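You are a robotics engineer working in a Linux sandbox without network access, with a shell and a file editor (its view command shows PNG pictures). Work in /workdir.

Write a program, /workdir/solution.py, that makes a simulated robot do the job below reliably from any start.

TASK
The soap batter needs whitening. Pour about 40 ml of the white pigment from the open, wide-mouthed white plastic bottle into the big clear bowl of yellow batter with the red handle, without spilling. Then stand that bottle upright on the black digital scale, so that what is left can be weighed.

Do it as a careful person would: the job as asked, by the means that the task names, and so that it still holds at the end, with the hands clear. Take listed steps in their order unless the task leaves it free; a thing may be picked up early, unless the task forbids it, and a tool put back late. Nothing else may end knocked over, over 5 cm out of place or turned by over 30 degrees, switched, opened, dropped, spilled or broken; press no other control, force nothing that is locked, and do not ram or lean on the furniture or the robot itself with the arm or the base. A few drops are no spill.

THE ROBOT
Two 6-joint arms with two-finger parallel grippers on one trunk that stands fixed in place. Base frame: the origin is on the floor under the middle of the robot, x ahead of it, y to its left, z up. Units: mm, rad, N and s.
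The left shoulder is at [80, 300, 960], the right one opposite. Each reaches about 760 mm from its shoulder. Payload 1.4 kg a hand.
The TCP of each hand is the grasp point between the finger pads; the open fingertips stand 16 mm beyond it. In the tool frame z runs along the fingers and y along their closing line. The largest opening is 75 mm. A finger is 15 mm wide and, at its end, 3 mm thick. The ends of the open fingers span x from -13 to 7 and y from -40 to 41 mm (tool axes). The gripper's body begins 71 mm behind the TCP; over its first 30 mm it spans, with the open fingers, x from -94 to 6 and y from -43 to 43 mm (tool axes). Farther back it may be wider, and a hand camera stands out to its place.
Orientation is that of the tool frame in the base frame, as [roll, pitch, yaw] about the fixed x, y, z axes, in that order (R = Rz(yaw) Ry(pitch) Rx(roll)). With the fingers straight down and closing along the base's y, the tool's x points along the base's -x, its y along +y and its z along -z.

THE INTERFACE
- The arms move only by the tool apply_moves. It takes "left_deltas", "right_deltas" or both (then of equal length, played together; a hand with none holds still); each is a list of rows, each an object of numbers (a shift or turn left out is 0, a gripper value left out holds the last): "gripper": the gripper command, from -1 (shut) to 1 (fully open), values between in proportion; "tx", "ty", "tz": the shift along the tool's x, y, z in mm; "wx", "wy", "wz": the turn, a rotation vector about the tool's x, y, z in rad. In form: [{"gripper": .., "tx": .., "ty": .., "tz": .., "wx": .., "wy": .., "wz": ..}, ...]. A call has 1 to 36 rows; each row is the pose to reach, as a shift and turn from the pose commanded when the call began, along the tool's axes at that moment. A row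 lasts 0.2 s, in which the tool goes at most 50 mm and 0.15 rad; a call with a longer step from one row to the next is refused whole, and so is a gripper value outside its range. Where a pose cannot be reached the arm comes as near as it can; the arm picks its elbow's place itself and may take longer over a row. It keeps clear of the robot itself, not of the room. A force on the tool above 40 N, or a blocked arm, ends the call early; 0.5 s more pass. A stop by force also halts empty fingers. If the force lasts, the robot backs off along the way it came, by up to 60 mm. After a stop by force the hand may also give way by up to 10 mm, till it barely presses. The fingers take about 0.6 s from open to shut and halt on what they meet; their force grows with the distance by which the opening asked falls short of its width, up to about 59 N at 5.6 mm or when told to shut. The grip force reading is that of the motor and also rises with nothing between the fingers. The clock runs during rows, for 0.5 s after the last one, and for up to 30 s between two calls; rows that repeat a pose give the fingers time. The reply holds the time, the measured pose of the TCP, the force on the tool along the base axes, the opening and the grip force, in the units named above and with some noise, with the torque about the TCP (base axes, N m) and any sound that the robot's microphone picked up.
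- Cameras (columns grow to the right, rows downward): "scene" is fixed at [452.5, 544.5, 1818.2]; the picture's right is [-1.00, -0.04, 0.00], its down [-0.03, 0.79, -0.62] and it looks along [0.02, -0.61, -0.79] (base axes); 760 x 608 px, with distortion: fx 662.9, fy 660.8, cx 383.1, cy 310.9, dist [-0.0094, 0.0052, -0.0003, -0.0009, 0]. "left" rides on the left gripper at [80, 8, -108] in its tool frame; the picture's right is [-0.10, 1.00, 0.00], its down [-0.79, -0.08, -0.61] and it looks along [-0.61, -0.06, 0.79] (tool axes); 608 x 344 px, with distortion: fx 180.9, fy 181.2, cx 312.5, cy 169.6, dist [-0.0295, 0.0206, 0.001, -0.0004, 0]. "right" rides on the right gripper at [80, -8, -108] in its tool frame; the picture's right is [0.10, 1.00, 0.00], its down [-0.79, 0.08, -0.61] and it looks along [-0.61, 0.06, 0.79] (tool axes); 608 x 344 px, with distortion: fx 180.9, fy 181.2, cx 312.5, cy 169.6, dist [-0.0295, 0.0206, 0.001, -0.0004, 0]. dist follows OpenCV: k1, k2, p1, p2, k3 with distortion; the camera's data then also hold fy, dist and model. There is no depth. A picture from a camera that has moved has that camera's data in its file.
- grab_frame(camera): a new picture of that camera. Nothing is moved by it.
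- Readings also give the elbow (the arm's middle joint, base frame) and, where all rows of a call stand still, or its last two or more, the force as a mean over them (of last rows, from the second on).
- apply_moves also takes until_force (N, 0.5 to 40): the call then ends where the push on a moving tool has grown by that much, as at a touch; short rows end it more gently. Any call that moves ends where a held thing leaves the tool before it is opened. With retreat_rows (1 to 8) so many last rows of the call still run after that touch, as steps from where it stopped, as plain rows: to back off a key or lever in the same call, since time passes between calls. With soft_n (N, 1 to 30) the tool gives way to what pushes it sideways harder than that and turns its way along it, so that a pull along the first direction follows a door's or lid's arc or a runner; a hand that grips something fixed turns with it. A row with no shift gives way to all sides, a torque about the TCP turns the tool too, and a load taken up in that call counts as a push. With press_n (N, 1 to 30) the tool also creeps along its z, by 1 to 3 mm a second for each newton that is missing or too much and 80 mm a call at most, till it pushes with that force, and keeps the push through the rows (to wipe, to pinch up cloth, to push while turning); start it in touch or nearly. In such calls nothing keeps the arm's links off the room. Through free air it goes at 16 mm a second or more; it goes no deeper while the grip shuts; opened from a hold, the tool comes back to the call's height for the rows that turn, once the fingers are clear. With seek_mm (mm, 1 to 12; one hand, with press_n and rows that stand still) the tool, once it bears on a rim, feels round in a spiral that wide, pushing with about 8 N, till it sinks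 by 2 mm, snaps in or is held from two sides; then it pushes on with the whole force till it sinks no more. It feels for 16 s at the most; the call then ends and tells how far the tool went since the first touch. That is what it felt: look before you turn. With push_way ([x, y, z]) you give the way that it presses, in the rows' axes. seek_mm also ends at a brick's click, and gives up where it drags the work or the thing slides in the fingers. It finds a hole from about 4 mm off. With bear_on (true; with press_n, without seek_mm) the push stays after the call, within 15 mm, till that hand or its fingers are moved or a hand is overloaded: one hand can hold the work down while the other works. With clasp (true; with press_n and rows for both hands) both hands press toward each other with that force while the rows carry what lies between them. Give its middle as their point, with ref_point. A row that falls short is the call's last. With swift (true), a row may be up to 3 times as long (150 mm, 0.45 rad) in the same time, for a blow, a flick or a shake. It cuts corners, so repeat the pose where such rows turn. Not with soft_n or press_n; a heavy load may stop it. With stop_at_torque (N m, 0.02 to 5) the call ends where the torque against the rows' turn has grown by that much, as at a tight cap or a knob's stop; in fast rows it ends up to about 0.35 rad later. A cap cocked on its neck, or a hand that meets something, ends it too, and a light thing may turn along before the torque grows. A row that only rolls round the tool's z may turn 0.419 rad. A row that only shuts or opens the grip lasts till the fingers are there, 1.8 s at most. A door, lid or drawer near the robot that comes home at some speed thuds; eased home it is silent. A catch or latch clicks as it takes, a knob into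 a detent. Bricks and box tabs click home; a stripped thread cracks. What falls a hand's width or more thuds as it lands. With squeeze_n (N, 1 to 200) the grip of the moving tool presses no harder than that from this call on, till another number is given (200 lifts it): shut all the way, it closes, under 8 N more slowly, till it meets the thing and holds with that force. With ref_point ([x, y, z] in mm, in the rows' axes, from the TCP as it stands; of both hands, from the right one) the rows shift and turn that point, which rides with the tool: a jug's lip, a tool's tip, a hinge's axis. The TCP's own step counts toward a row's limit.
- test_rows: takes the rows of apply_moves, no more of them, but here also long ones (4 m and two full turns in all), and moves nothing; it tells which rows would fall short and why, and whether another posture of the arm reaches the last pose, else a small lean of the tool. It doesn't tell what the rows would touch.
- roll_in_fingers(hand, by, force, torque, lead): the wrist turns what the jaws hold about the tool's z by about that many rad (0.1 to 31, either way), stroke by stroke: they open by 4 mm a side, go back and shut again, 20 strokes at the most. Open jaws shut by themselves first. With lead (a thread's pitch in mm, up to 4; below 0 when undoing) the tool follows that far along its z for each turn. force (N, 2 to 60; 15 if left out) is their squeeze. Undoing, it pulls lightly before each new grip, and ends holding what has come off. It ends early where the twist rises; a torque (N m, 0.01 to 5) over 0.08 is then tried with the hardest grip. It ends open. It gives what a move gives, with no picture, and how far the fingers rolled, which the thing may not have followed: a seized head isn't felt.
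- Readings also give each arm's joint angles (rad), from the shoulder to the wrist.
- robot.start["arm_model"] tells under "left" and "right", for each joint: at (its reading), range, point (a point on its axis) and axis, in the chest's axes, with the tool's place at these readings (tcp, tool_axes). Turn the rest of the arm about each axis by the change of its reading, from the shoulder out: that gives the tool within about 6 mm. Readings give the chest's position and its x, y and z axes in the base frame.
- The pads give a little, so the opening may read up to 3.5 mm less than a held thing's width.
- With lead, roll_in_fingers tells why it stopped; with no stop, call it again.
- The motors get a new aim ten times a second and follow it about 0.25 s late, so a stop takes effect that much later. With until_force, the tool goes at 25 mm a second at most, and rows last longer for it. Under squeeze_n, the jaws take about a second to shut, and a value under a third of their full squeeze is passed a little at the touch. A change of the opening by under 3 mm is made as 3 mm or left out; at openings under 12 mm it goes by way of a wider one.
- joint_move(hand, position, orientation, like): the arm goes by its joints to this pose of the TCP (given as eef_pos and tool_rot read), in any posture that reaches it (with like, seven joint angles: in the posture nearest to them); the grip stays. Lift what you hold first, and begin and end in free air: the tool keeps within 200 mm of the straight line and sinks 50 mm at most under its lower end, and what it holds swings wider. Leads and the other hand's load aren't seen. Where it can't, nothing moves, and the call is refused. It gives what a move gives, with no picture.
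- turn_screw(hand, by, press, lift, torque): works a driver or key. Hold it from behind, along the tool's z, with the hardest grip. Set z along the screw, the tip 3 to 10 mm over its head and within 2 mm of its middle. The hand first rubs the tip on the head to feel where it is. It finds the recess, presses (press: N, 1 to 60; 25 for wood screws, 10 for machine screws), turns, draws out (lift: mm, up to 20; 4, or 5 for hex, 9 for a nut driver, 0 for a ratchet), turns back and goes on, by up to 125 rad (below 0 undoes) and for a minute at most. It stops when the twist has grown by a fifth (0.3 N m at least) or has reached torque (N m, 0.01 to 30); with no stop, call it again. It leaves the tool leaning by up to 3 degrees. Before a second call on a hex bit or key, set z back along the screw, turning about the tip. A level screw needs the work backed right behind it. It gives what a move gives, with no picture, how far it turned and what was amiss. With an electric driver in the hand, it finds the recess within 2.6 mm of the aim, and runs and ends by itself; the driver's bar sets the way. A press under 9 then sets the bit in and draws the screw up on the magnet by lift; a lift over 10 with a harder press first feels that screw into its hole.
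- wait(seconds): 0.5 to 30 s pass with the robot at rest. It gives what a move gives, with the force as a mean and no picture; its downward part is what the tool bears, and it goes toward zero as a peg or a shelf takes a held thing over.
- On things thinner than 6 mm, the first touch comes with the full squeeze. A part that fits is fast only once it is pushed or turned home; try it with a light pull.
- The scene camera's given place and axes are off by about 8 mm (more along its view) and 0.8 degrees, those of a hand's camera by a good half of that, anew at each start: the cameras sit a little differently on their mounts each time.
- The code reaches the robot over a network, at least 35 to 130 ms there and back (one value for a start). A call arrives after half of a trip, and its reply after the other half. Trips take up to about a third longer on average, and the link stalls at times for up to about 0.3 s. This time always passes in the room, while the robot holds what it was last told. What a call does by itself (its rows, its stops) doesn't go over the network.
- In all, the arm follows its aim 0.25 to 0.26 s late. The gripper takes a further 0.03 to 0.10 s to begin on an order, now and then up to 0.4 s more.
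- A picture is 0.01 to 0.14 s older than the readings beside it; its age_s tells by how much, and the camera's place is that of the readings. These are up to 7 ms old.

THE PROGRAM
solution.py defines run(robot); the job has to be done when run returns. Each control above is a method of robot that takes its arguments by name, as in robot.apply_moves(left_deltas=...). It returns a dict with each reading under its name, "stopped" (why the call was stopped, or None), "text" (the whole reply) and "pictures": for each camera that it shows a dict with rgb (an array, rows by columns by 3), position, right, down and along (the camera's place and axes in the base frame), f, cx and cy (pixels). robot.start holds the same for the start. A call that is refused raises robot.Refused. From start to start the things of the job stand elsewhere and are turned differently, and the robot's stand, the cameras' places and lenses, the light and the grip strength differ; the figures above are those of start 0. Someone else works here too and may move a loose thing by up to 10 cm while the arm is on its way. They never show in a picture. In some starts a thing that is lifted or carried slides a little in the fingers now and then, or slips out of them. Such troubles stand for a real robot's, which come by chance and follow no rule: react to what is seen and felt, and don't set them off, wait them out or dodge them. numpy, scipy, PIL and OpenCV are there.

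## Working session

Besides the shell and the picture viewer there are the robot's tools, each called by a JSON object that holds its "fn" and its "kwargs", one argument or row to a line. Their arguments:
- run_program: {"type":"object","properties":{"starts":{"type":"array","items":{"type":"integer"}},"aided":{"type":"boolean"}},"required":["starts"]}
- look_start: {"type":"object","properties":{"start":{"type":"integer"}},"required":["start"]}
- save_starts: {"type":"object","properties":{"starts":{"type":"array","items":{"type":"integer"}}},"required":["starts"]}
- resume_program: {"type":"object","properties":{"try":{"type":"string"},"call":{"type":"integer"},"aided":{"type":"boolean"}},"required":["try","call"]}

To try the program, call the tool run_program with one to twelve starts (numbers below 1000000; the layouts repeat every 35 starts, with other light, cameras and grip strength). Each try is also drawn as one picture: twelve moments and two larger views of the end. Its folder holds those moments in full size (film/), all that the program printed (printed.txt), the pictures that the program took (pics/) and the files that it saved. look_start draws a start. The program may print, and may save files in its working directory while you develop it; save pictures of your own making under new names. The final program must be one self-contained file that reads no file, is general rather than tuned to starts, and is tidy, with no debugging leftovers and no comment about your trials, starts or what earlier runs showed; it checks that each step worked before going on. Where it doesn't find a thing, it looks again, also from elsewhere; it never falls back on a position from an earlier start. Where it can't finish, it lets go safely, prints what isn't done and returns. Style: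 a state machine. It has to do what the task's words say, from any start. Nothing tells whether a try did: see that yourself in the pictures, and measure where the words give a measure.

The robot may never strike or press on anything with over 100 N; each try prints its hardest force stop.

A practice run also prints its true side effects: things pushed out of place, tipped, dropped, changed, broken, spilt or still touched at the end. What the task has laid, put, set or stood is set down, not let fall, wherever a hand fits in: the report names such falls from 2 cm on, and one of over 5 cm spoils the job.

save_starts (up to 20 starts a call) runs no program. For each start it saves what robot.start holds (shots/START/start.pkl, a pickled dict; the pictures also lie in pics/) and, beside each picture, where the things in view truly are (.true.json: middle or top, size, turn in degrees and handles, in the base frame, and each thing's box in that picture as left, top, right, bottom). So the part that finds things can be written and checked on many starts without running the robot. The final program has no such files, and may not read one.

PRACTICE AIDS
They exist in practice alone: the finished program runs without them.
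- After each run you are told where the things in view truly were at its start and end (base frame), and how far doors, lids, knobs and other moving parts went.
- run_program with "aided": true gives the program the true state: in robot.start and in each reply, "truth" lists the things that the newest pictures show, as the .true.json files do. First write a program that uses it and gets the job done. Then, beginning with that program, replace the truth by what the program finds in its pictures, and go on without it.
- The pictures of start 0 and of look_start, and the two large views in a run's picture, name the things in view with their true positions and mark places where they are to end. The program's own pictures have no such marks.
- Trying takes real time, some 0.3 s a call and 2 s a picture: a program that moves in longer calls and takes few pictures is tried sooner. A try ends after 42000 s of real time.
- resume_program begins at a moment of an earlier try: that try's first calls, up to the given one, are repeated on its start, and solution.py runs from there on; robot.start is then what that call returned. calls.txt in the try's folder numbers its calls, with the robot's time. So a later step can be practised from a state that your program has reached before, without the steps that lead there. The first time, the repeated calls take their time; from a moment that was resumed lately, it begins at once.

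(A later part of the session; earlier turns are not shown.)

```bash
cd /workdir && cat src/f_plan.py src/g_hand.py
```

```text
# --------------------------------------------------------------------------- planning

GRIPS = ((20 * DEG, 84.0), (25 * DEG, 86.0), (15 * DEG, 88.0), (15 * DEG, 98.0), (20 * DEG, 94.0))
GRIP_DEPTH = 1.0
LIKELY_SLIDE = np.array([4 * DEG, 3.0])
STEEPEST_GRIP, HIGHEST_GRIP = 40 * DEG, 110.0
STANDOFF = 110.0
POUR_TILTS = np.array([30, 65, 84]) * DEG
REGRASP_COST = 4.0


def bottle_in_tool(pitch, height):
    """The bottle's pose in the tool frame; its origin is its foot, its x the way the hand points."""
    return inverse(pose([GRIP_DEPTH, 0, height], level_hand(0.0, pitch)))


def overslid(held):
    """Whether the bottle has slid too far in the fingers to pour from it."""
    grip = inverse(held)
    return -grip[2, 2] > np.sin(STEEPEST_GRIP) or grip[2, 3] > HIGHEST_GRIP


def beside(sighting, points):
    """The points' x and y in a thing's own axes."""
    return np.moveaxis((points - sighting.place)[..., :2] @ turn(sighting.yaw * UP)[:2, :2], -1, 0)


def outside(*gaps):
    """The distance to a box or a drum from the gaps along its axes; below zero inside."""
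    return np.linalg.norm(np.maximum(gaps, 0), axis=0) + np.minimum(np.max(gaps, axis=0), 0)


@dataclass
class Layout:
    """Where the things stand; for a bottle in the hand, where it last stood."""
    bowl: Sighting = None
    scale: Sighting = None
    bottle: Sighting = None

    def to_bowl(self, points):
        x, y = beside(self.bowl, points)
        side = np.abs(np.arctan2(y, x)) / DEG
        height = points[..., 2] - TABLE
        wall = np.interp(height, [0, 35, 75, 130], [60, 100, 110, BOWL_RADIUS])
        spout_or_handle = np.interp(side, [10, 20, 122, 148], [16, 0, 0, 36]) * ramp(height, 80, 112)
        return outside(np.hypot(x, y) - wall - spout_or_handle, points[..., 2] - BOWL_TOP)

    def to_scale(self, points):
        x, y = beside(self.scale, points)
        return outside(abs(x) - SCALE_HALF[0], abs(y) - SCALE_HALF[1], points[..., 2] - SCALE_TOP - 3)

    def room(self, arm, q, held=None):
        """The least gap between the arm (with what it holds) and the things, in each posture.

        Heights are known better than places, so that a gap to what lies below counts for more.
        """
        middles, radii = hand_balls(arm, q, held)
        below = 1.6 * (np.minimum(self.to_scale(middles), middles[..., 2] - TABLE) - radii - 5)
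        if held is not None:
            below[..., len(HAND_BALLS):len(HAND_BALLS) + len(BOTTLE_BALLS)] = np.inf
        return np.minimum(self.to_bowl(middles) - radii, below).min(-1)

    def pan(self):
        return self.scale.place + PAN_AHEAD * heading(self.scale.yaw)

    def stands(self):
        """The places where the bottle might stand, on the table or on the scale."""
        places, favour = search_area(self.bottle, TABLE)
        places = places[np.isfinite(favour) & (self.to_bowl(places + 100 * UP) > 15)]
        if self.scale:
            places[self.to_scale(places + 15 * UP) < 0, 2] = SCALE_TOP
        return places

    def spare_spots(self):
        """Where the bottle last stood, and spots on the table between the bowl and the scale."""
        corners = np.array(list(itertools.product((-1, 1), (-1, 1), [0]))) * [*SCALE_HALF, 0]
        known = np.vstack([carry(pose(self.scale.place, turn(self.scale.yaw * UP)), corners),
                           self.bowl.place + ring(BOWL_RADIUS - 25, 0, 12)])
        hull = cv2.convexHull(known[:, :2].astype(np.float32))
        spots = np.vstack([self.bottle.place] + [spot for spot in search_area(None, TABLE)[0][::4, ::4].reshape(-1, 3)
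                                                 if cv2.pointPolygonTest(hull, spot[:2].tolist(), False) > 0])
        gaps = np.minimum(self.to_scale(spots), self.to_bowl(spots + 120 * UP)) - BODY_RADIUS
        return spots[np.r_[gaps[0] > 8, gaps[1:] > 22]]

    def seen_in(self, view, holding):
        """The layout that a picture shows, with each thing sought near its last place, if it has one."""
        seen = replace(self, bowl=find_bowl(view, self.bowl))
        if not holding:
            seen.bottle = find_bottle(view, seen.stands())
            view.hide(carry(pose(seen.bottle.place), BOTTLE_BALLS[:, :3]), margin=4)
        return replace(seen, scale=find_scale(view, self.scale))


def backed_off(tool, distance):
    return tool @ pose(-np.asarray(distance, float)[..., None] * UP)


def lifted(tool, height):
    return pose(np.asarray(height, float)[..., None] * UP) @ tool


def stand_costs(arm, layout, places, held):
    """For each place, the best yaw at which to take or set down the bottle there, and its cost."""
    swing = np.arange(-70, 71, 5) * DEG
    yaws = bearing(places - arm.base)[:, None] + swing
    tools = (pose(places[:, None], turn(yaws[..., None] * UP)) @ inverse(held))[:, :, None]
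    q, miss = arm.solve(backed_off(tools, [-6, 30, 60, STANDOFF]))
    empty = np.concatenate([q, arm.solve(lifted(backed_off(tools, STANDOFF), [40, 80]))[0]], -2)
    loaded = arm.solve(lifted(tools, [10, 45, 80, 120, 160]))[0]
    room = np.minimum(layout.room(arm, empty).min(-1), layout.room(arm, loaded, held).min(-1))
    costs = 6 * ramp(-room, -32, 0) ** 2 + arm.strain(q).max(-1) + 0.4 * swing ** 2
    costs[(miss.max(-1) > 0.1) | (room < 0)] = np.inf
    return yaws[np.arange(len(places)), costs.argmin(1)], costs.min(1)


@dataclass
class Stand:
    """Where to set the bottle down, and the way the hand points there."""
    place: np.ndarray
    yaw: float
    cost: float


def cheapest(places, yaws, costs):
    return Stand(places[costs.argmin()], yaws[costs.argmin()], costs.min())


def plan_on_scale(arm, layout, held):
    """As near the middle of the pan as the arm reaches with ease."""
    shifts = np.array([0.0, 8, 16, 24, 32, 42])
    places = layout.pan() + shifts[:, None] * unit((arm.base - layout.pan()) * [1, 1, 0])
    yaws, costs = stand_costs(arm, layout, places, held)
    return cheapest(places, yaws, costs + (shifts / 16) ** 2)


@dataclass
class Pour:
    """Where the lip stays, the way the bottle leans, and which side of it goes down."""
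    lip: np.ndarray
    way: float
    side: float
    cost: float = 0.0

    def spout(self):
        return NECK_RADIUS * heading(self.side) + BOTTLE_HEIGHT * UP

    def bottle(self, tilt, held):
        """The bottle's pose at this tilt, as low as it may be with all parts clear of the rim."""
        way, side, tilt = np.broadcast_arrays(self.way, self.side, tilt)
        axes = turn(tilt[..., None] * heading(way + np.pi / 2)) @ turn((way - side)[..., None] * UP)
        frame = pose(self.lip - (axes @ self.spout()[..., None])[..., 0], axes)
        balls = np.vstack([BOTTLE_BALLS, np.c_[carry(inverse(held), HAND_BALLS[:, :3]), HAND_BALLS[:, 3]]])
        frame[..., 2, 3] += BOWL_TOP + 22 - (carry(frame, balls[:, :3])[..., 2] - balls[:, 3]).min(-1)
        return frame

    def trial(self, arm, held):
        """The arm's strain, by how much it falls short, and how far the stream passes from the fingers."""
        bottles = self.bottle(POUR_TILTS, held)
        tools = bottles @ inverse(held)
        q, miss = arm.solve(tools)
        stream = carry(bottles, self.spout()[..., None, :]) - np.arange(0, 80, 8)[:, None] * UP
        fingers = carry(tools, FINGER_BALLS[:, :3])
        gaps = np.linalg.norm(stream[..., None, :] - fingers[..., None, :, :], axis=-1) - FINGER_BALLS[:, 3]
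        return arm.strain(q).max(-1), miss.max(-1), gaps[..., 1:, :, :].min((-3, -2, -1))

    def still_suits(self, arm, held):
        _, miss, gap = self.trial(arm, held)
        return miss < 20 and gap > 8 and not overslid(held)


def plan_pour(arm, layout, held):
    """The pour that is in easy reach, lands mid-bowl and keeps the stream off the fingers."""
    offsets = np.vstack([np.zeros((1, 3)), ring(22, 0, 8), ring(44, 0, 12), ring(60, 0, 16)])
    sides = np.array([-65, -58, -50, -42, 42, 50, 58, 65]) * DEG
    swings = np.arange(-45, 46, 15) * DEG
    index, side, swing = (a.ravel() for a in np.meshgrid(np.arange(len(offsets)), sides, swings))
    way = bearing(layout.bowl.place - arm.base) + swing + side
    lips = layout.bowl.place + offsets[index] - 12 * heading(way)
    strain, miss, gap = Pour(lips[:, None], way[:, None], side[:, None]).trial(arm, held)
    costs = (strain + miss / 8 + (np.linalg.norm(offsets[index], axis=1) / 44) ** 2 + 0.4 * swing ** 2
             + 2 * ramp(-gap, -28, -12) ** 2 + 0.6 * (abs(side) - 65 * DEG) ** 2)
    costs[(miss > 12) | (gap < 12) | overslid(held)] = np.inf
    best = costs.argmin()
    return Pour(lips[best], way[best], side[best], costs[best])


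def plan_next(arm, layout, held, dosed):
    return (plan_on_scale if dosed else plan_pour)(arm, layout, held)


def plan_aside(giver, takers, layout, held, dosed):
    """Where to set the bottle down so that one of the takers, if any, can grasp it anew and go on."""
    places = layout.spare_spots()
    yaws, costs = stand_costs(giver.arm, layout, places, held)
    onward = [taker.handicap + stand_costs(taker.arm, layout, places, bottle_in_tool(*grip))[1]
              + plan_next(taker.arm, layout, bottle_in_tool(*grip + LIKELY_SLIDE), dosed).cost
              for taker in takers for grip in GRIPS[::2]]
    return cheapest(places, yaws, costs + REGRASP_COST + np.min(onward or [0], 0))


def plan_pick(hands, layout, dosed):
    """The hand, grip and yaw with which the rest of the job goes best, or None."""
    choices, rests, options = list(itertools.product(hands, GRIPS)), [], []
    for hand, grip in choices:
        slid = bottle_in_tool(*grip + LIKELY_SLIDE)
        to_scale = plan_on_scale(hand.arm, layout, slid).cost
        rests.append(to_scale if dosed else plan_pour(hand.arm, layout, slid).cost + min(to_scale, REGRASP_COST))
    for (hand, grip), rest in zip(choices, np.minimum(rests, min(*rests, 10) + REGRASP_COST + 1)):
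        yaws, costs = stand_costs(hand.arm, layout, layout.bottle.place[None], bottle_in_tool(*grip))
        oddness = 25 * (grip[0] - GRIPS[0][0]) ** 2 + (grip[1] - GRIPS[0][1]) / 15
        options.append((costs[0] + hand.handicap + rest + oddness, hand, bottle_in_tool(*grip), yaws[0]))
    cost, *pick = min(options, key=lambda option: option[0])
    return pick if np.isfinite(cost) else None


# --------------------------------------------------------------------------- moving

STIFFNESS = np.array([80, 80, 80, 10, 10, 10.0])
BOTTLE_WEIGHT = 3.1
SQUASH = 0.955
MOST_ROWS = 36
CRUISE_LOADED = BOWL_TOP + 35
CRUISE_EMPTY = SCALE_TOP + BOTTLE_HEIGHT + 35


class Rig:
    """The robot and its latest readings."""

    def __init__(self, robot):
        self.robot = robot
        self.readings = dict(robot.start)

    def call(self, control, **arguments):
        reply = getattr(self.robot, control)(**arguments)
        self.readings.update(reply)
        return reply

    def picture(self, camera):
        return self.call("grab_frame", camera=camera)["pictures"][camera]


class Hand:
    """One arm. It is steered by joint angles, with the sag under its load allowed for.

    Its readings are corrected by an offset and a skew, so that they agree with the scene camera.
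    """

    def __init__(self, rig, name):
        self.rig, self.name = rig, name
        self.arm = Kinematics(rig.readings["arm_model"][name], np.array(rig.readings["chest position"]))
        self.outward = np.sign(self.arm.base[1])
        self.offset, self.skew = np.zeros(3), np.eye(3)
        self.goal = self.aim = self.joints()
        self.trim = np.zeros(6)
        self.mount, self.mount_contrast = None, -np.inf
        self.held = None
        self.load = self.handicap = 0.0

    @property
    def opening(self):
        return self.rig.readings[self.name + "_opening"]

    def reading(self):
        axes = Rotation.from_euler("xyz", self.rig.readings[self.name + "_tool_rot"]).as_matrix()
        return pose(self.offset + self.rig.readings[self.name + "_eef_pos"], axes)

    def joints(self):
        return self.arm.solve(self.reading(), margin=0)[0]

    def straightened(self, frame):
        """A pose as the motors read it, turned to how the hand truly lies."""
        return pose(frame[..., :3, 3], self.skew @ frame[..., :3, :3])

    def tool(self):
        return self.straightened(self.reading())

    def wanted(self):
        return self.straightened(self.arm.forward(self.goal))

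    def bottle(self):
        return self.tool() @ self.held

    def tilt(self):
        return np.arccos(min(self.bottle()[2, 2], 1))

    def has_lost_it(self):
        return self.held is not None and self.opening < 2 * NECK_RADIUS - 8

    def calibrate(self, seen, place):
        """Correct the readings by a bottle that stands upright at place and was seen in this pose."""
        skew, middle = turn_onto(seen[:3, 2], UP), BOTTLE_HEIGHT / 2 * UP
        tcp = self.reading()[:3, 3]
        shift = place + middle - tcp - skew @ (carry(seen, middle[None])[0] - tcp)
        self.skew, self.offset, self.arm.base = skew @ self.skew, self.offset + shift, self.arm.base + shift

    def view(self, fingers_free=False):
        """A new picture from the hand's camera, with the hand masked out.

        While nothing is near the open fingers, they show how the camera sits on its mount.
        """
        picture = self.rig.picture(self.name)
        if fingers_free:
            mount, contrast = camera_mount(picture, pose(-self.offset) @ self.reading(), self.name)
            if contrast > 0.9 * self.mount_contrast:
                self.mount, self.mount_contrast = mount, contrast
        view = View(picture, self.tool() @ self.mount)
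        hide_hand(view, self.tool(), self.name, self.held is None)
        return view

    def close_up(self, spread):
        """A new picture of the bottle in the hand, and the bottle's pose in it or None.

        The picture is stretched back to the width that the grip takes from the bottle.
        """
        view = self.view()
        view.frame = self.tool() @ np.diag([1, 1 / SQUASH, 1, 1]) @ self.mount
        seen, score = fit_bottle(view, self.bottle(), spread)
        return view, seen if score > 0.24 else None

    def follow_slide(self, seen, least_shift=0.0, least_turn=0.0):
        """Take the bottle to lie in the fingers as seen, if that differs enough; tells whether it did."""
        change = inverse(self.bottle()) @ seen
        slid = abs(change[2, 3]) >= least_shift or np.linalg.norm(change[:2, 2]) >= least_turn
        if slid:
            self.held = self.held @ change
        return slid

    def feel(self):
        """Find the bottle in the fingers, however far it has slid."""
        seen = self.close_up([8, 1.5, 22, 0.015, 0.1])[1]
        if seen is not None:
            self.follow_slide(seen)

    def hide(self, view):
        """Mask the arm out of the scene camera's picture."""
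        corners = np.array(list(itertools.product((-1, 1), repeat=3)))
        joints = self.arm.joints(self.joints())
        for link in zip(joints, joints[1:]):
            view.hide((np.array(link)[:, None] + 33 * corners).reshape(-1, 3))
        middles, radii = hand_balls(self.arm, self.joints(), self.held)
        cubes = middles[:, None] + 0.8 * radii[:, None, None] * corners
        for part in np.split(cubes[:-3], [len(HAND_BALLS) - len(CAMERA_BALLS), len(HAND_BALLS)]):
            view.hide(part.reshape(-1, 3))

    def solve(self, target):
        return self.arm.solve(pose(target[..., :3, 3], self.skew.T @ target[..., :3, :3]))[0]

    def sag(self, q):
        """How far the load turns each joint in each of these postures."""
        if self.held is None:
            return 0
        weight = carry(self.held, np.array([[0, 0, 45.0]]))
        nudged = carry(self.arm.forward(q[:, None] + 1e-4 * np.eye(6)), weight)[..., 0, 2]
        levers = (nudged - carry(self.arm.forward(q), weight)[..., 2]) / 1e-4
        return levers / 1000 * self.load / STIFFNESS

    def play(self, goals, **gripper):
        """Run one call's rows, and check that the hand got there with what it holds."""
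        aims = goals + self.sag(goals) + self.trim
        steps = inverse(self.arm.forward(self.aim)) @ self.arm.forward(aims)
        values = np.c_[steps[:, :3, 3], turn_vector(steps[:, :3, :3])].tolist()
        rows = [dict(zip(("tx", "ty", "tz", "wx", "wy", "wz"), row), **gripper) for row in values]
        reply = self.rig.call("apply_moves", **{self.name + "_deltas": rows})
        self.goal, self.aim = goals[-1], aims[-1]
        if reply["stopped"] or np.linalg.norm((self.tool() - self.wanted())[:3, 3]) > 50:
            self.goal = self.aim = self.joints()
            self.trim = np.zeros(6)
            raise Trouble(f"the {self.name} hand was stopped: {reply['stopped'] or 'something held it back'}")
        if self.has_lost_it():
            raise Trouble("the bottle has slipped out of the fingers")

    def follow(self, path, speed=150.0, spin=0.5):
        """Ease along a path of joint angles at no more than speed (mm/s) and spin (rad/s)."""
        path = np.vstack([self.goal, path])
        frames = self.arm.forward(path)
        steps = inverse(frames[:-1]) @ frames[1:]
        times = np.max([np.linalg.norm(steps[:, :3, 3], axis=1) / speed,
                        np.linalg.norm(turn_vector(steps[:, :3, :3]), axis=1) / spin,
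                        np.abs(np.diff(path, axis=0)).max(1) / (2 * spin)], 0)
        clock = np.r_[0, np.cumsum(times + 1e-9)]
        calls = int(clock[-1] / 0.2 // (MOST_ROWS - 6)) + 1
        share = clock[-1] / calls
        count = int(share / 0.2) + 1
        ease = np.hanning(min(count, 5) + 2)[1:-1]
        for call in range(calls):
            moments = share * (call + np.arange(1, count + 1) / count)
            rows = np.stack([np.interp(moments, clock, column) for column in path.T], 1)
            moves = np.diff(np.vstack([self.goal, rows]), axis=0)
            eased = np.stack([np.convolve(column, ease / ease.sum()) for column in moves.T], 1)
            self.play(self.goal + np.cumsum(eased, 0))

    def line(self, start, end, count=12):
        shares = np.linspace(0, 1, count + 1)[1:, None]
        turns = turn(shares * turn_vector(end[:3, :3] @ start[:3, :3].T))
        return self.solve(pose(start[:3, 3] + shares * (end - start)[:3, 3], turns @ start[:3, :3]))

    def slide(self, target, speed=100.0, spin=0.3):
        self.follow(self.line(self.wanted(), target), speed, spin)

    def raised(self, q):
        """The poses of these postures, lifted until the hand and its load are above everything near."""
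        middles, radii = hand_balls(self.arm, q, self.held)
        floor = CRUISE_EMPTY if self.held is None else CRUISE_LOADED
        return lifted(self.straightened(self.arm.forward(q)), np.maximum(floor - (middles[..., 2] - radii).min(-1), 0))

    def travel(self, target):
        """Up, across and down to the target."""
        if np.abs(self.solve(target) - self.goal).max() < 0.01:
            return
        up, above = self.line(self.wanted(), self.raised(self.goal)), self.raised(self.solve(target))
        across = self.solve(self.raised(np.linspace(up[-1], self.solve(above), 16)[1:]))
        self.follow(np.vstack([up, across, self.line(above, target)]), 170 if self.held is None else 120)

    def hover(self, yaw, reach, height, pitch):
        """Go to a pose high over the table, this far out from the shoulder."""
        self.travel(pose(self.arm.base * [1, 1, 0] + reach * heading(yaw) + height * UP, level_hand(yaw, pitch)))

    def park(self):
        """Swing aside, out of the other arm's way and the scene camera's sight; a bottle stays upright."""
        if self.held is None:
            self.hover(self.outward * 70 * DEG, 230, CRUISE_EMPTY + 20, 85 * DEG)
        else:
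            yaw = self.outward * 15 * DEG
            place = self.arm.base * [1, 1, 0] + 450 * heading(yaw) + CRUISE_LOADED * UP
            self.travel(pose(place, turn(yaw * UP)) @ inverse(self.held))

    def settle(self, tolerance):
        """Make up for what the soft joints leave the hand short of its goal."""
        for _ in range(2):
            gap = inverse(self.reading()) @ self.arm.forward(self.goal)
            if max(np.linalg.norm(gap[:3, 3]), 200 * np.linalg.norm(turn_vector(gap[:3, :3]))) < tolerance:
                return
            self.trim = np.clip(self.trim + 0.8 * (self.goal - self.joints()), -0.06, 0.06)
            self.play(np.tile(self.goal, (2, 1)))

    def bear(self, load, goal):
        """Take up this load, or hand it over, without a jerk."""
        rows = np.tile(goal, (5, 1))
        self.load, self.trim = load, np.zeros(6)
        self.play(rows + (self.aim - rows - self.sag(rows)) * np.linspace(0.8, 0, 5)[:, None])

    def shut(self):
        self.play(np.tile(self.goal, (5, 1)), gripper=-1)

    def let_go(self):
        self.held, self.load = None, 0.0
        self.play(np.tile(self.goal, (5, 1)), gripper=1)
```

```bash
cd /workdir && cat src/h_job.py src/z_dev.py; cat mk.sh lg.sh; ls dev
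```

```text
# --------------------------------------------------------------------------- the job

GAUGE_TILTS = np.array([32, 39, 46, 52, 49, 43, 36, 29, 41, 51]) * DEG
MOST_TROUBLES = 12
MOST_ALARMS = 5
MOST_GRASPS = 8


class Job:
    """The state machine: each state does one step, checks it, and returns the next state.

    survey > aim > approach > grasp > lift > carry > measure <> pour > straighten > carry
    > set_down > release > survey. Any trouble leads through recover back to survey.
    """

    def __init__(self, robot):
        self.rig = Rig(robot)
        self.hands = [Hand(self.rig, name) for name in HANDS]
        self.hand = self.hands[0]
        self.layout, self.dose = Layout(), Dose()
        self.grip = self.grasp_pose = self.way_out = self.stand = self.pouring = None
        self.yaw = self.tilt = 0.0
        self.troubles = self.alarms = self.grasps = self.placings = 0
        self.on_scale = self.giving_up = False

    @property
    def holding(self):
        return self.hand.held is not None

    # ---- what the states share

    def scene(self):
        view = View(self.rig.picture("scene"))
        for hand in self.hands:
            hand.hide(view)
        return view

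    def views(self):
        """Pictures to search: the scene as it is, then with the arms drawn back, then from the hands."""
        yield self.scene()
        for hand in self.hands:
            hand.park()
        yield self.scene()
        for hand in self.hands:
            if hand.held is None:
                for yaw in (-10 * DEG, -35 * DEG):
                    hand.hover(hand.outward * yaw, 370, TABLE + 260, 72 * DEG)
                    view = hand.view(fingers_free=True)
                    hand.park()
                    yield view

    def confirm(self):
        """Check that no one has moved anything since the survey."""
        for name, sighting in vars(self.layout.seen_in(self.scene(), self.holding)).items():
            moved = sighting.score > PLAUSIBLE + 0.1 and sighting.distance(getattr(self.layout, name).place) > 16
            if moved and self.alarms < MOST_ALARMS:
                self.alarms += 1
                raise Trouble(f"the {name} seems to have been moved")

    def choose_grasp(self):
        """Settle the hand, the grip and the way in; tells whether any will do."""
        pick = plan_pick(self.hands, self.layout, self.dose.done)
        if pick:
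            self.hand, self.grip, self.yaw = pick
            self.grasp_pose = pose(self.layout.bottle.place, turn(self.yaw * UP)) @ inverse(self.grip)
        return pick is not None and self.grasps < MOST_GRASPS

    def sight_bottle(self, shift, lean, fingers_free=False):
        """Check in the hand's picture that the bottle stands about where it should, and steer by it."""
        place, middle = self.layout.bottle.place, BOTTLE_HEIGHT / 2 * UP
        spread = [shift, shift, min(shift, 15), lean, lean]
        seen, score = fit_bottle(self.hand.view(fingers_free), pose(place), spread)
        if score < 0.3 or np.linalg.norm(carry(seen, middle[None])[0] - place - middle) > 10 + 2 * shift:
            raise Trouble("the bottle does not stand where it should")
        self.hand.calibrate(seen, place)

    def tilt_to(self, tilt, spin):
        hand = self.hand
        bottles = self.pouring.bottle(np.linspace(self.tilt, tilt, 8)[1:], hand.held)
        self.tilt = tilt
        hand.follow(hand.solve(bottles @ inverse(hand.held)), 100, spin)

    def give_up(self, reason):
        print(f"Giving up: {reason}.")
        self.giving_up = True
        return self.recover

    def after(self, trouble):
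        """The state that follows a trouble."""
        print(f"Trouble: {trouble}.")
        self.troubles += 1
        self.hand.handicap += 0.3
        if self.troubles == MOST_TROUBLES:
            return self.give_up("too much has gone wrong")
        return self.recover if self.troubles < MOST_TROUBLES + 4 else None

    def report(self):
        print(f"About {self.dose.poured:.0f} ml of pigment have been poured.")
        if abs(self.dose.poured - DOSE) > 0.2 * DOSE:
            print(f"Not done: pouring {DOSE:.0f} ml.")
        print("The bottle stands on the scale." if self.on_scale else "Not done: standing the bottle on the scale.")

    # ---- the states

    def survey(self):
        """Find the things, and see whether the job is done."""
        found = Layout()
        for view in self.views():
            seen = self.layout.seen_in(view, self.holding)
            found = Layout(*map(better, vars(found).values(), vars(seen).values()))
            name, faintest = min(vars(found).items(), key=lambda item: item[1].score)
            if faintest.score >= 1:
                break
        if faintest.score < PLAUSIBLE:
            return self.give_up(f"the {name} was not found")
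        self.layout = found
        if self.holding:
            return self.carry
        off_middle = found.bottle.distance(found.pan())
        self.on_scale = self.dose.done and off_middle < (40 if self.placings < 2 else 55)
        return None if self.on_scale else self.aim

    def aim(self):
        """Choose a hand and let it see the bottle from above, which also shows how far it reaches."""
        if not self.choose_grasp():
            return self.give_up("no hand gets a hold of the bottle")
        hand, place = self.hand, self.layout.bottle.place
        for other in self.hands:
            if other is not hand:
                other.park()
        hand.travel(pose(place + 225 * UP - 130 * heading(self.yaw), level_hand(self.yaw, 52 * DEG)))
        self.confirm()
        self.sight_bottle(30, 0.05, fingers_free=True)
        hand.handicap -= 1
        stays = self.choose_grasp() and self.hand is hand
        hand.handicap += 1 if stays else 2
        return self.approach if stays else self.aim

    def approach(self):
        """Come down behind the bottle and close in, until the fingers line up with it."""
        hand, standoff = self.hand, backed_off(self.grasp_pose, STANDOFF)
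        hand.travel(standoff)
        self.confirm()
        self.sight_bottle(13, 0.05, fingers_free=True)
        self.way_out = standoff
        hand.slide(backed_off(self.grasp_pose, 65))
        self.sight_bottle(6, 0.03)
        for attempt in range(6):
            hand.slide(backed_off(self.grasp_pose, 34))
            hand.settle(2.0)
            self.sight_bottle(5, 0.03)
            low, aside, _ = np.abs((inverse(self.grasp_pose) @ hand.tool())[:3, 3])
            if aside < 1.5 + 0.25 * attempt and low < 4 + attempt:
                return self.grasp
        raise Trouble("the fingers do not line up with the bottle")

    def grasp(self):
        hand = self.hand
        self.grasps += 1
        hand.slide(self.grasp_pose, 40)
        hand.settle(3.0)
        if (inverse(self.grasp_pose) @ hand.tool())[2, 3] < -8:
            raise Trouble("the fingers do not reach round the bottle")
        hand.shut()
        if not 2 * BODY_RADIUS - 10 < hand.opening < 2 * BODY_RADIUS:
            raise Trouble("the fingers have not shut on the bottle's body")
        hand.held, self.way_out = self.grip, None
        return self.lift

    def lift(self):
        hand = self.hand
        hand.bear(BOTTLE_WEIGHT, hand.goal)
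        hand.slide(hand.raised(hand.goal), 70)
        return self.carry

    def carry(self):
        """With the bottle aloft: on to the bowl or the scale, or aside for a new grip or the other hand."""
        hand, dosed = self.hand, self.dose.done
        hand.feel()
        self.confirm()
        plan = plan_next(hand.arm, self.layout, hand.held, dosed)
        if plan.cost > REGRASP_COST:
            hand.handicap += 1
            self.stand = plan_aside(hand, self.hands, self.layout, hand.held, dosed)
            if self.stand.cost < plan.cost and (self.grasps < MOST_GRASPS - 2 or np.isinf(plan.cost)):
                return self.set_down
        if np.isinf(plan.cost):
            return self.give_up(f"no hand can take the bottle to the {'scale' if dosed else 'bowl'}")
        if dosed:
            self.stand = plan
            return self.set_down
        self.hand.travel(plan.bottle(GAUGE_TILTS.min() / 2, hand.held) @ inverse(hand.held))
        self.pouring, self.tilt, self.dose.expected = plan, GAUGE_TILTS.min() / 2, None
        return self.measure

    def measure(self):
        """Gauge the pigment at several tilts over the bowl, all well short of the brim."""
        hand, readings = self.hand, []
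        for tilt in GAUGE_TILTS:
            level = self.dose.level or np.median([volume for volume, _ in readings] or [350])
            self.tilt_to(min(tilt, brim_tilt(level) - 10 * DEG), 0.35)
            view, seen = hand.close_up([4, 1, 12, 0.01, 0.04])
            if seen is None:
                continue
            if hand.follow_slide(seen, least_shift=4, least_turn=5 * DEG):
                readings, self.dose.expected = [], None
            volume, true_tilt, clarity = gauge(view, seen)
            if clarity > 0.35:
                readings.append((volume, true_tilt - hand.tilt()))
            if len(agreeing(readings)) == 4:
                break
        if len(agreeing(readings)) < 3:
            raise Trouble("the pigment's level cannot be read")
        self.dose.note(*np.mean(agreeing(readings), 0))
        return self.straighten if self.dose.done else self.pour

    def pour(self):
        """Let one portion run in a thin, steady stream."""
        hand, dose = self.hand, self.dose
        if not self.pouring.still_suits(hand.arm, hand.held):
            return self.straighten
        self.confirm()
        portion = dose.next_portion()
        self.tilt_to(dose.tilt_for(0) - 3 * DEG, 0.3)
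        self.tilt_to(dose.tilt_for(12 + 1.2 * portion) + self.tilt - hand.tilt(), 0.15)
        head, began = dose.head_at(hand.tilt()), self.rig.readings["time_s"]
        pause = dose.pause_for(portion, head)
        if pause > 0.3:
            self.rig.call("wait", seconds=max(float(pause), 0.5))
        dose.expect(head, self.rig.readings["time_s"] - began)
        return self.measure

    def straighten(self):
        """Bring the bottle upright with its lip still over the bowl."""
        self.tilt_to(0.0, 0.35)
        self.pouring = None
        return self.carry

    def set_down(self):
        """Lower the bottle step by step, until the hand sinks no farther."""
        hand, stand = self.hand, self.stand
        foot = pose(stand.place, turn(stand.yaw * UP))
        hand.travel(hand.raised(hand.solve(foot @ inverse(hand.held))))
        if not self.giving_up:
            self.confirm()
        hand.feel()
        down, stalls = foot @ inverse(hand.held), 0
        hand.slide(lifted(down, 54), 80)
        for height in np.arange(48, -45, -6):
            before = hand.tool()[2, 3]
            hand.slide(lifted(down, height), 25)
            stalls = stalls + 1 if before - hand.tool()[2, 3] < 2.5 else 0
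            if stalls >= (2 if hand.bottle()[2, 3] - stand.place[2] < 20 else 4):
                return self.release
        raise Trouble("nothing has taken the bottle's weight")

    def release(self):
        """Open, draw back, and see that the bottle stays upright."""
        hand = self.hand
        self.layout.bottle = Sighting(self.stand.place, 0.0, 1.0)
        self.placings += self.stand.place[2] > TABLE
        hand.bear(0.0, hand.joints())
        self.way_out = backed_off(hand.wanted(), STANDOFF)
        hand.let_go()
        hand.slide(self.way_out, 60)
        self.way_out = None
        if fit_bottle(hand.view(), pose(self.stand.place), [15, 15, 12, 0.05, 0.05])[1] < 0.3:
            raise Trouble("the bottle is not seen standing where it was set down")
        hand.park()
        return None if self.giving_up else self.survey

    def recover(self):
        """Bring a held bottle upright, or draw the open hand clear; then stand back to look again."""
        hand = self.hand
        if hand.has_lost_it() or not self.holding:
            hand.let_go()
            if self.way_out is not None:
                hand.slide(self.way_out, 60)
        elif self.pouring:
            self.tilt_to(0.0, 0.35)
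        self.pouring = self.way_out = None
        if self.giving_up and self.holding:
            self.stand = plan_aside(hand, [], self.layout, hand.held, self.dose.done)
            return self.set_down
        hand.park()
        return None if self.giving_up else self.survey


def run(robot):
    job = Job(robot)
    state = job.survey
    while state:
        try:
            state = state()
        except (Trouble, robot.Refused) as trouble:
            state = job.after(trouble)
    job.report()


# ---- dev hooks
import pickle,sys
np.set_printoptions(precision=1,suppress=True,linewidth=200)
TRUTH={}; COUNT=[0]; LOG=[]; JOB=[]; TXT=open('log.txt','w') if __name__!='x' else None
def say(*a): print(*a,file=TXT,flush=True)
def note(rig):
    for t in rig.readings.get('truth') or []: TRUTH[t['name']]=t
def caller():
    f=sys._getframe(); n=[]
    while f:
        if isinstance(f.f_locals.get('self'),Job) and f.f_code.co_name!='g' or f.f_code.co_name.startswith('x_'): n.append(f.f_code.co_name)
        f=f.f_back
    return '.'.join(n[::-1][-2:])
_init=Job.__init__
def init(self,robot): _init(self,robot); JOB.append(self); note(self.rig)
Job.__init__=init
_pic=Rig.picture; TAG=['']
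def pic(rig,camera):
    P=_pic(rig,camera); note(rig); COUNT[0]+=1; h=JOB[0].hand
    d=dict(P=P,last={k:v for k,v in rig.readings.items() if k!='pictures'},truth=dict(TRUTH),camera=camera,layout={k:vars(v) for k,v in vars(JOB[0].layout).items() if v is not None})
    if h: d.update(skew=h.skew,held=h.held,mount=h.mount,offset=h.offset,tool=h.tool(),hand=h.name)
    if h and 'titanium dioxide bottle' in TRUTH and h.held is not None: t=TRUTH['titanium dioxide bottle']; say('   true mid in tool',COUNT[0],carry(inverse(h.tool()),np.array([t['centre']])+0.)[0],'model',carry(h.held,75*UP[None])[0],'tilt',t['tilt'])
    pickle.dump(d,open(f'{COUNT[0]:03d}_{camera[0]}_{TAG[0] or caller()}.pkl','wb')); TAG[0]=''; return P
Rig.picture=pic
_play=Hand.play
def play(h,goals,**kw):
    a0=h.aim; q0=h.joints()
    try: _play(h,goals,**kw)
    finally:
        g=h.arm.forward(goals[-1]); r=h.reading(); R=h.rig.readings
        LOG.append(dict(name=h.name,a0=a0,q0=q0,goals=goals,aim=h.aim,q=h.joints(),load=h.load,sag=h.sag(goals[-1:]),trim=h.trim,who=caller(),force=R[h.name+'_wrist_force'],t=R['time_s']))
        pickle.dump(LOG,open('moves.pk','wb'))
        say(caller(),len(goals),f"t={R['time_s']:.1f}",r[:3,3],'dp',r[:3,3]-g[:3,3],'dR',turn_vector(r[:3,:3]@g[:3,:3].T)/DEG,'dq',np.round(1000*(h.aim-h.joints())).astype(int),'F',np.array(R[h.name+'_wrist_force']),'op',h.opening,R['stopped'] or '','OUT_OF_REACH' if 'reach' in R['text'] else '')
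Hand.play=play
_fit=fit_bottle
def fit_bottle(view,guess,spread,*a,**k):
    F,s=_fit(view,guess,spread,*a,**k); D=inverse(guess@pose(75*UP))@F@pose(75*UP); Y=turn(bearing(carry(inverse(guess),view.eye[None]))[0]*UP+np.pi*UP)
    say('   fit',COUNT[0],caller(),'%.2f'%s,D[:3,3]@Y,turn_vector(D[:3,:3])@Y/DEG); pickle.dump(dict(F=F,s=s,frame=view.frame,guess=guess),open(f'fit{COUNT[0]:03d}.pk','wb')); return F,s
fit_bottle.__wrapped__=_fit
def x_display(job):
    h=job.hand; sc=job.layout.scale; p=sc.place-86*heading(sc.yaw); yaw=bearing(p-h.arm.base)
    h.travel(pose(p+205*UP-10*heading(yaw),level_hand(yaw,75*DEG))); TAG[0]='display'; v=h.view()
    g=np.stack(np.meshgrid(np.arange(70,-70,-.5),np.arange(50,-50,-.5)),-1)[...,::-1]
    pts=p+np.concatenate([g,0*g[...,:1]],-1)@turn(sc.yaw*UP).T
    cv2.imwrite('display.png',np.clip(sample(v.rgb,v.project(pts)),0,255).astype(np.uint8)[:,:,::-1])
_gauge=gauge
def gauge(view,bottle):
    r=_gauge(view,bottle); say('   gauge',COUNT[0],'V %.1f tilt %.1f read %.1f q %.2f'%(r[0],r[1]/DEG,JOB[0].hand.tilt()/DEG,r[2])); return r
_note=Dose.note
def dnote(d,level,err):
    pred=d.expected or 0; old=d.level or level
    _note(d,level,err); say('LEVEL %.1f poured %.1f (portion %.1f, predicted %.1f) extra %.1f gaugebias %.1f'%(level,d.poured,old-level,pred,d.extra_head,err/DEG),'pitch %.0f'%(np.arcsin(-inverse(JOB[0].hand.held)[2,2])/DEG))
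_expect=Dose.expect
def dexp(d,head,pause): say('POUR want %.1f head %.1f pause %.2f tilt %.1f extra %.1f'%(d.next_portion(),head,pause,JOB[0].hand.tilt()/DEG,d.extra_head)); _expect(d,head,pause)
Dose.expect=dexp
Dose.note=dnote
def _wrap(n):
    f=getattr(Job,n)
    def g(job,*a):
        say('STATE',n,'t=%.0f'%job.rig.readings['time_s'],*a); r=f(job,*a)
        if n=='survey': say('LAYOUT',*['%s %s %.0f s%.2f'%(k,v.place,v.yaw/DEG,v.score) for k,v in vars(job.layout).items() if v])
        if n=='aim' and job.grip is not None: say('PICK',job.hand.name,'pitch %.0f h %.0f'%(np.arcsin(-inverse(job.grip)[2,2])/DEG,inverse(job.grip)[2,3]),'offset',job.hand.offset,'skew',turn_vector(job.hand.skew)/DEG)
        if n=='carry': g_=inverse(job.hand.held); say('PLAN pitch %.0f'%(np.arcsin(-g_[2,2])/DEG),'tcp',g_[:3,3],('side %.0f cost %.1f'%(job.pouring.side/DEG,job.pouring.cost)) if job.pouring else job.stand)
        return r
    g.__name__=n; setattr(Job,n,g)
for _n in 'survey aim approach grasp lift carry measure pour straighten set_down release recover after give_up'.split(): _wrap(_n)
_run=run
def run(robot):
    _run(robot)
    if JOB[0].on_scale:
        try: x_display(JOB[0])
        except Trouble as t: print(t)
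#!/bin/bash
# mk.sh            -> final program;  mk.sh dev/x.py -> with dev hooks
cd /workdir; if [ -z "$1" ]; then cat src/[a-y]*.py > solution.py; else cat src/[a-y]*.py src/z_dev.py "$@" > solution.py; fi; python3 -m py_compile solution.py
#!/bin/bash
grep -E '^(LAYOUT|PICK|PLAN|LEVEL|POUR|STATE (after|give_up))|OUT_OF' $1/log.txt | cut -c1-${2:-230}
base.py
e1.py
e2.py
e3.py
e4.py
e5.py
e6.py
none.py
x1.py
x2.py
x3.py
x4.py
x4a.py
```

```bash
cd /workdir && ls runs/022_start2 | head -50; ./lg.sh runs/022_start2 | head -20; echo; ./lg.sh runs/022_start35; cat scn.py; cat fits.py
```

```text
001_s_views.scene.pkl
002_s_views.scene.pkl
003_r_survey.views.pkl
004_r_survey.views.pkl
005_l_survey.views.pkl
006_l_survey.views.pkl
007_s_confirm.scene.pkl
008_r_aim.sight_bottle.pkl
009_s_views.scene.pkl
010_s_views.scene.pkl
011_r_survey.views.pkl
012_r_survey.views.pkl
013_l_survey.views.pkl
014_l_survey.views.pkl
015_s_confirm.scene.pkl
016_r_aim.sight_bottle.pkl
017_s_views.scene.pkl
018_s_views.scene.pkl
019_r_survey.views.pkl
020_r_survey.views.pkl
021_l_survey.views.pkl
022_l_survey.views.pkl
023_s_confirm.scene.pkl
024_r_aim.sight_bottle.pkl
025_s_views.scene.pkl
026_s_views.scene.pkl
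027_r_survey.views.pkl
028_r_survey.views.pkl
029_l_survey.views.pkl
030_l_survey.views.pkl
031_s_confirm.scene.pkl
032_r_aim.sight_bottle.pkl
033_s_views.scene.pkl
034_s_views.scene.pkl
035_r_survey.views.pkl
036_r_survey.views.pkl
037_l_survey.views.pkl
038_l_survey.views.pkl
039_s_confirm.scene.pkl
040_r_aim.sight_bottle.pkl
041_s_views.scene.pkl
042_s_views.scene.pkl
043_r_survey.views.pkl
044_r_survey.views.pkl
045_l_survey.views.pkl
046_l_survey.views.pkl
047_s_confirm.scene.pkl
048_r_aim.sight_bottle.pkl
049_s_views.scene.pkl
050_s_views.scene.pkl
LAYOUT bowl [ 596. -196. 1030.] 290 s1.49 scale [564. 188. 918.] 355 s2.23 bottle [ 611. -457.  900.] 0 s0.75
STATE after t=80 the bottle does not stand where it should
LAYOUT bowl [ 596. -196. 1030.] 290 s1.80 scale [564. 188. 918.] 355 s2.51 bottle [ 611. -457.  900.] 0 s0.73
STATE after t=144 the bottle does not stand where it should
LAYOUT bowl [ 596. -196. 1030.] 290 s1.80 scale [564. 188. 918.] 355 s2.48 bottle [ 611. -457.  900.] 0 s0.73
STATE after t=206 the bottle does not stand where it should
LAYOUT bowl [ 596. -196. 1030.] 290 s1.80 scale [564. 188. 918.] 355 s2.51 bottle [ 611. -457.  900.] 0 s0.69
STATE after t=267 the bottle does not stand where it should
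LAYOUT bowl [ 596. -196. 1030.] 290 s1.80 scale [564. 188. 918.] 355 s2.49 bottle [ 611. -457.  900.] 0 s0.76
STATE after t=330 the bottle does not stand where it should
LAYOUT bowl [ 596. -196. 1030.] 290 s1.80 scale [564. 188. 918.] 355 s2.48 bottle [ 611. -457.  900.] 0 s0.74
STATE after t=394 the bottle does not stand where it should
LAYOUT bowl [ 596. -196. 1030.] 290 s1.80 scale [564. 188. 918.] 355 s2.50 bottle [ 610. -456.  900.] 0 s0.76
STATE after t=456 the bottle does not stand where it should
LAYOUT bowl [ 596. -196. 1030.] 290 s1.80 scale [564. 188. 918.] 355 s2.53 bottle [ 611. -457.  900.] 0 s0.71
STATE after t=518 the bottle does not stand where it should
LAYOUT bowl [ 596. -196. 1030.] 290 s1.80 scale [564. 188. 918.] 355 s2.53 bottle [ 610. -456.  900.] 0 s0.72
STATE after t=581 the bottle does not stand where it should
LAYOUT bowl [ 596. -196. 1030.] 290 s1.80 scale [564. 188. 918.] 355 s2.47 bottle [ 611. -457.  900.] 0 s0.72
STATE after t=644 the bottle does not stand where it should

LAYOUT bowl [ 552. -140. 1030.] 185 s1.77 scale [604. 184. 918.] 0 s2.31 bottle [624.  53. 900.] 0 s1.24
PICK left pitch 15 h 88 offset [ 3.5 20.3 -4.3] skew [ 1.8 -0.7  0. ]
PLAN pitch 16 tcp [  2.7   1.4 129.1] Stand(place=array([476.,  32., 900.]), yaw=np.float64(-0.68449056613005), cost=np.float64(4.595202281543083))
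LAYOUT bowl [ 552. -140. 1030.] 185 s2.09 scale [604. 184. 918.] 0 s2.71 bottle [480.  24. 900.] 0 s1.27
PICK left pitch 15 h 88 offset [ 7.8 17.4 -3.9] skew [2. 0. 0.]
STATE after t=110 the left hand was stopped: stopped in row 7 (left hand): the held thing left the tool; the commanded pose is now the measured one
LAYOUT bowl [ 552. -140. 1030.] 185 s2.09 scale [604. 184. 918.] 0 s2.73 bottle [483.  23. 900.] 0 s1.28
PICK left pitch 15 h 88 offset [ 7.1 19.3 -3.2] skew [ 1.9 -0.  -0. ]
PLAN pitch 23 tcp [-0.4  0.2 89.6] side -65 cost 4.3
LEVEL 260.7 poured 0.0 (portion 0.0, predicted 0.0) extra 6.0 gaugebias 0.9 pitch 17
POUR want 27.2 head 44.4 pause 5.50 tilt 72.2 extra 6.0
LEVEL 223.9 poured 36.8 (portion 36.8, predicted 0.0) extra 6.0 gaugebias 0.4 pitch 17
POUR want 3.2 head 18.4 pause 0.00 tilt 73.5 extra 6.0
LEVEL 258.0 poured 2.7 (portion -34.1, predicted 0.0) extra 6.0 gaugebias 2.2 pitch 21
POUR want 25.4 head 48.1 pause 4.20 tilt 71.4 extra 6.0
LEVEL 257.4 poured 3.3 (portion 0.6, predicted 0.0) extra 6.0 gaugebias 2.5 pitch 21
PLAN pitch 21 tcp [ 1.8 -0.3 93.4] side 65 cost 4.5
LEVEL 215.6 poured 45.1 (portion 41.9, predicted 0.0) extra 6.0 gaugebias -0.8 pitch 21
PLAN pitch 21 tcp [ 1.8 -0.3 93.6] Stand(place=array([622., 184., 918.]), yaw=np.float64(-0.22590174862171947), cost=np.float64(0.0))
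LAYOUT bowl [ 552. -140. 1030.] 185 s2.09 scale [604. 184. 918.] 0 s2.59 bottle [624. 178. 918.] 0 s1.44
__name__='x'; exec(open('fits.py').read())
class R_: pass
def scene_view(d):
    r=R_(); r.start=d['last']; rig=Rig(r); v=View(d['P'])
    for n in HANDS:
        h=Hand(rig,n)
        if n==d.get('hand'): h.offset=d['offset']; h.arm.base=h.arm.base+d['offset']; h.held=d['held']
        h.hide(v)
    return v
def any_view(d):
    if d['camera']=='scene': return scene_view(d)
    n=d['camera']; L=d['last']; T=pose(L[n+'_eef_pos'],Rotation.from_euler('xyz',L[n+'_tool_rot']).as_matrix())
    if n==d['hand']: T=d['tool']; M=d['mount']
    else: M=inverse(T)@camera_pose(d['P'])
    v=View(d['P'],T@M); hide_hand(v,T,n); return v
if sys.argv[0]=='scn.py':
  ims=[]
  for f in sys.argv[3:]:
    d=load(f); v=any_view(d); L=Layout(**{k:Sighting(**x) for k,x in d['layout'].items()})
    b,s=find_bowl(v),find_scale(v); t=find_bottle(v,(L if L.bowl else Layout(b,s)).stands(L.bottle))
    im=d['P']['rgb'][:,:,::-1].copy(); im[v.clear==0,0]=255
    draw(im,v.project(b.place+ring(118,0,30)),1,(0,0,255),2); draw(im,v.project(carry(pose(s.place,turn(s.yaw*UP)),np.array([[110,85,0],[110,-85,0],[-110,85,0],[-110,-85,0],[-86,0,0.]]))),1,(0,200,0),3); draw(im,v.project(bottle_edges(pose(t.place),v.eye)[0]),1,(255,0,255),1.2)
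    if d['camera']!='scene': im=im[::-1,::-1].copy()
    k=float(sys.argv[2]); ims.append(label(cv2.resize(im,None,fx=k,fy=k,interpolation=cv2.INTER_AREA),f[14:22]+' b%.2f s%.2f t%.2f'%(b.score,s.score,t.score)))
  grid(ims,int(sys.argv[1]))
exec(open('lib.py').read())
import os
def vw(f):
    d=load(f); n=os.path.basename(f).split("_")[0]; p=os.path.dirname(f)+f'/fit{n}.pk'; r=load(p) if os.path.exists(p) else None
    v=View(d['P'],r['frame'] if r else (d['tool']@d['mount'] if d['camera']!='scene' else None))
    return d,v,r
def crop(v,pts=(),k=1.5,box=(200,420,0,344),stretch=True):
    x0,x1,y0,y1=box; im=v.rgb[y0:y1,x0:x1,::-1]
    if stretch: lo,hi=np.percentile(im,[20,99]); im=(im-lo*.7)*255./(hi-lo*.7)
    im=cv2.resize(np.clip(im,0,255).astype(np.uint8),None,fx=k,fy=k,interpolation=cv2.INTER_CUBIC)
    for P,c in zip(pts,[(0,0,255),(255,0,0),(0,200,0)]): draw(im,v.project(P)-[x0,y0],k,c,r=0.9)
    return im[::-1,::-1].copy()
def label(im,t): cv2.putText(im,t,(3,14),0,0.45,(0,255,255),1,cv2.LINE_AA); return im
if __name__=='__main__':
    ims=[]
    for f in sys.argv[3:]:
        d,v,r=vw(f); ims.append(label(crop(v,[bottle_edges(r['F'],v.eye)[0]] if r else [],float(sys.argv[2])),f[5:-4].replace('start','')+(' %.2f'%r['s'] if r else '')))
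    grid(ims,int(sys.argv[1]))
```

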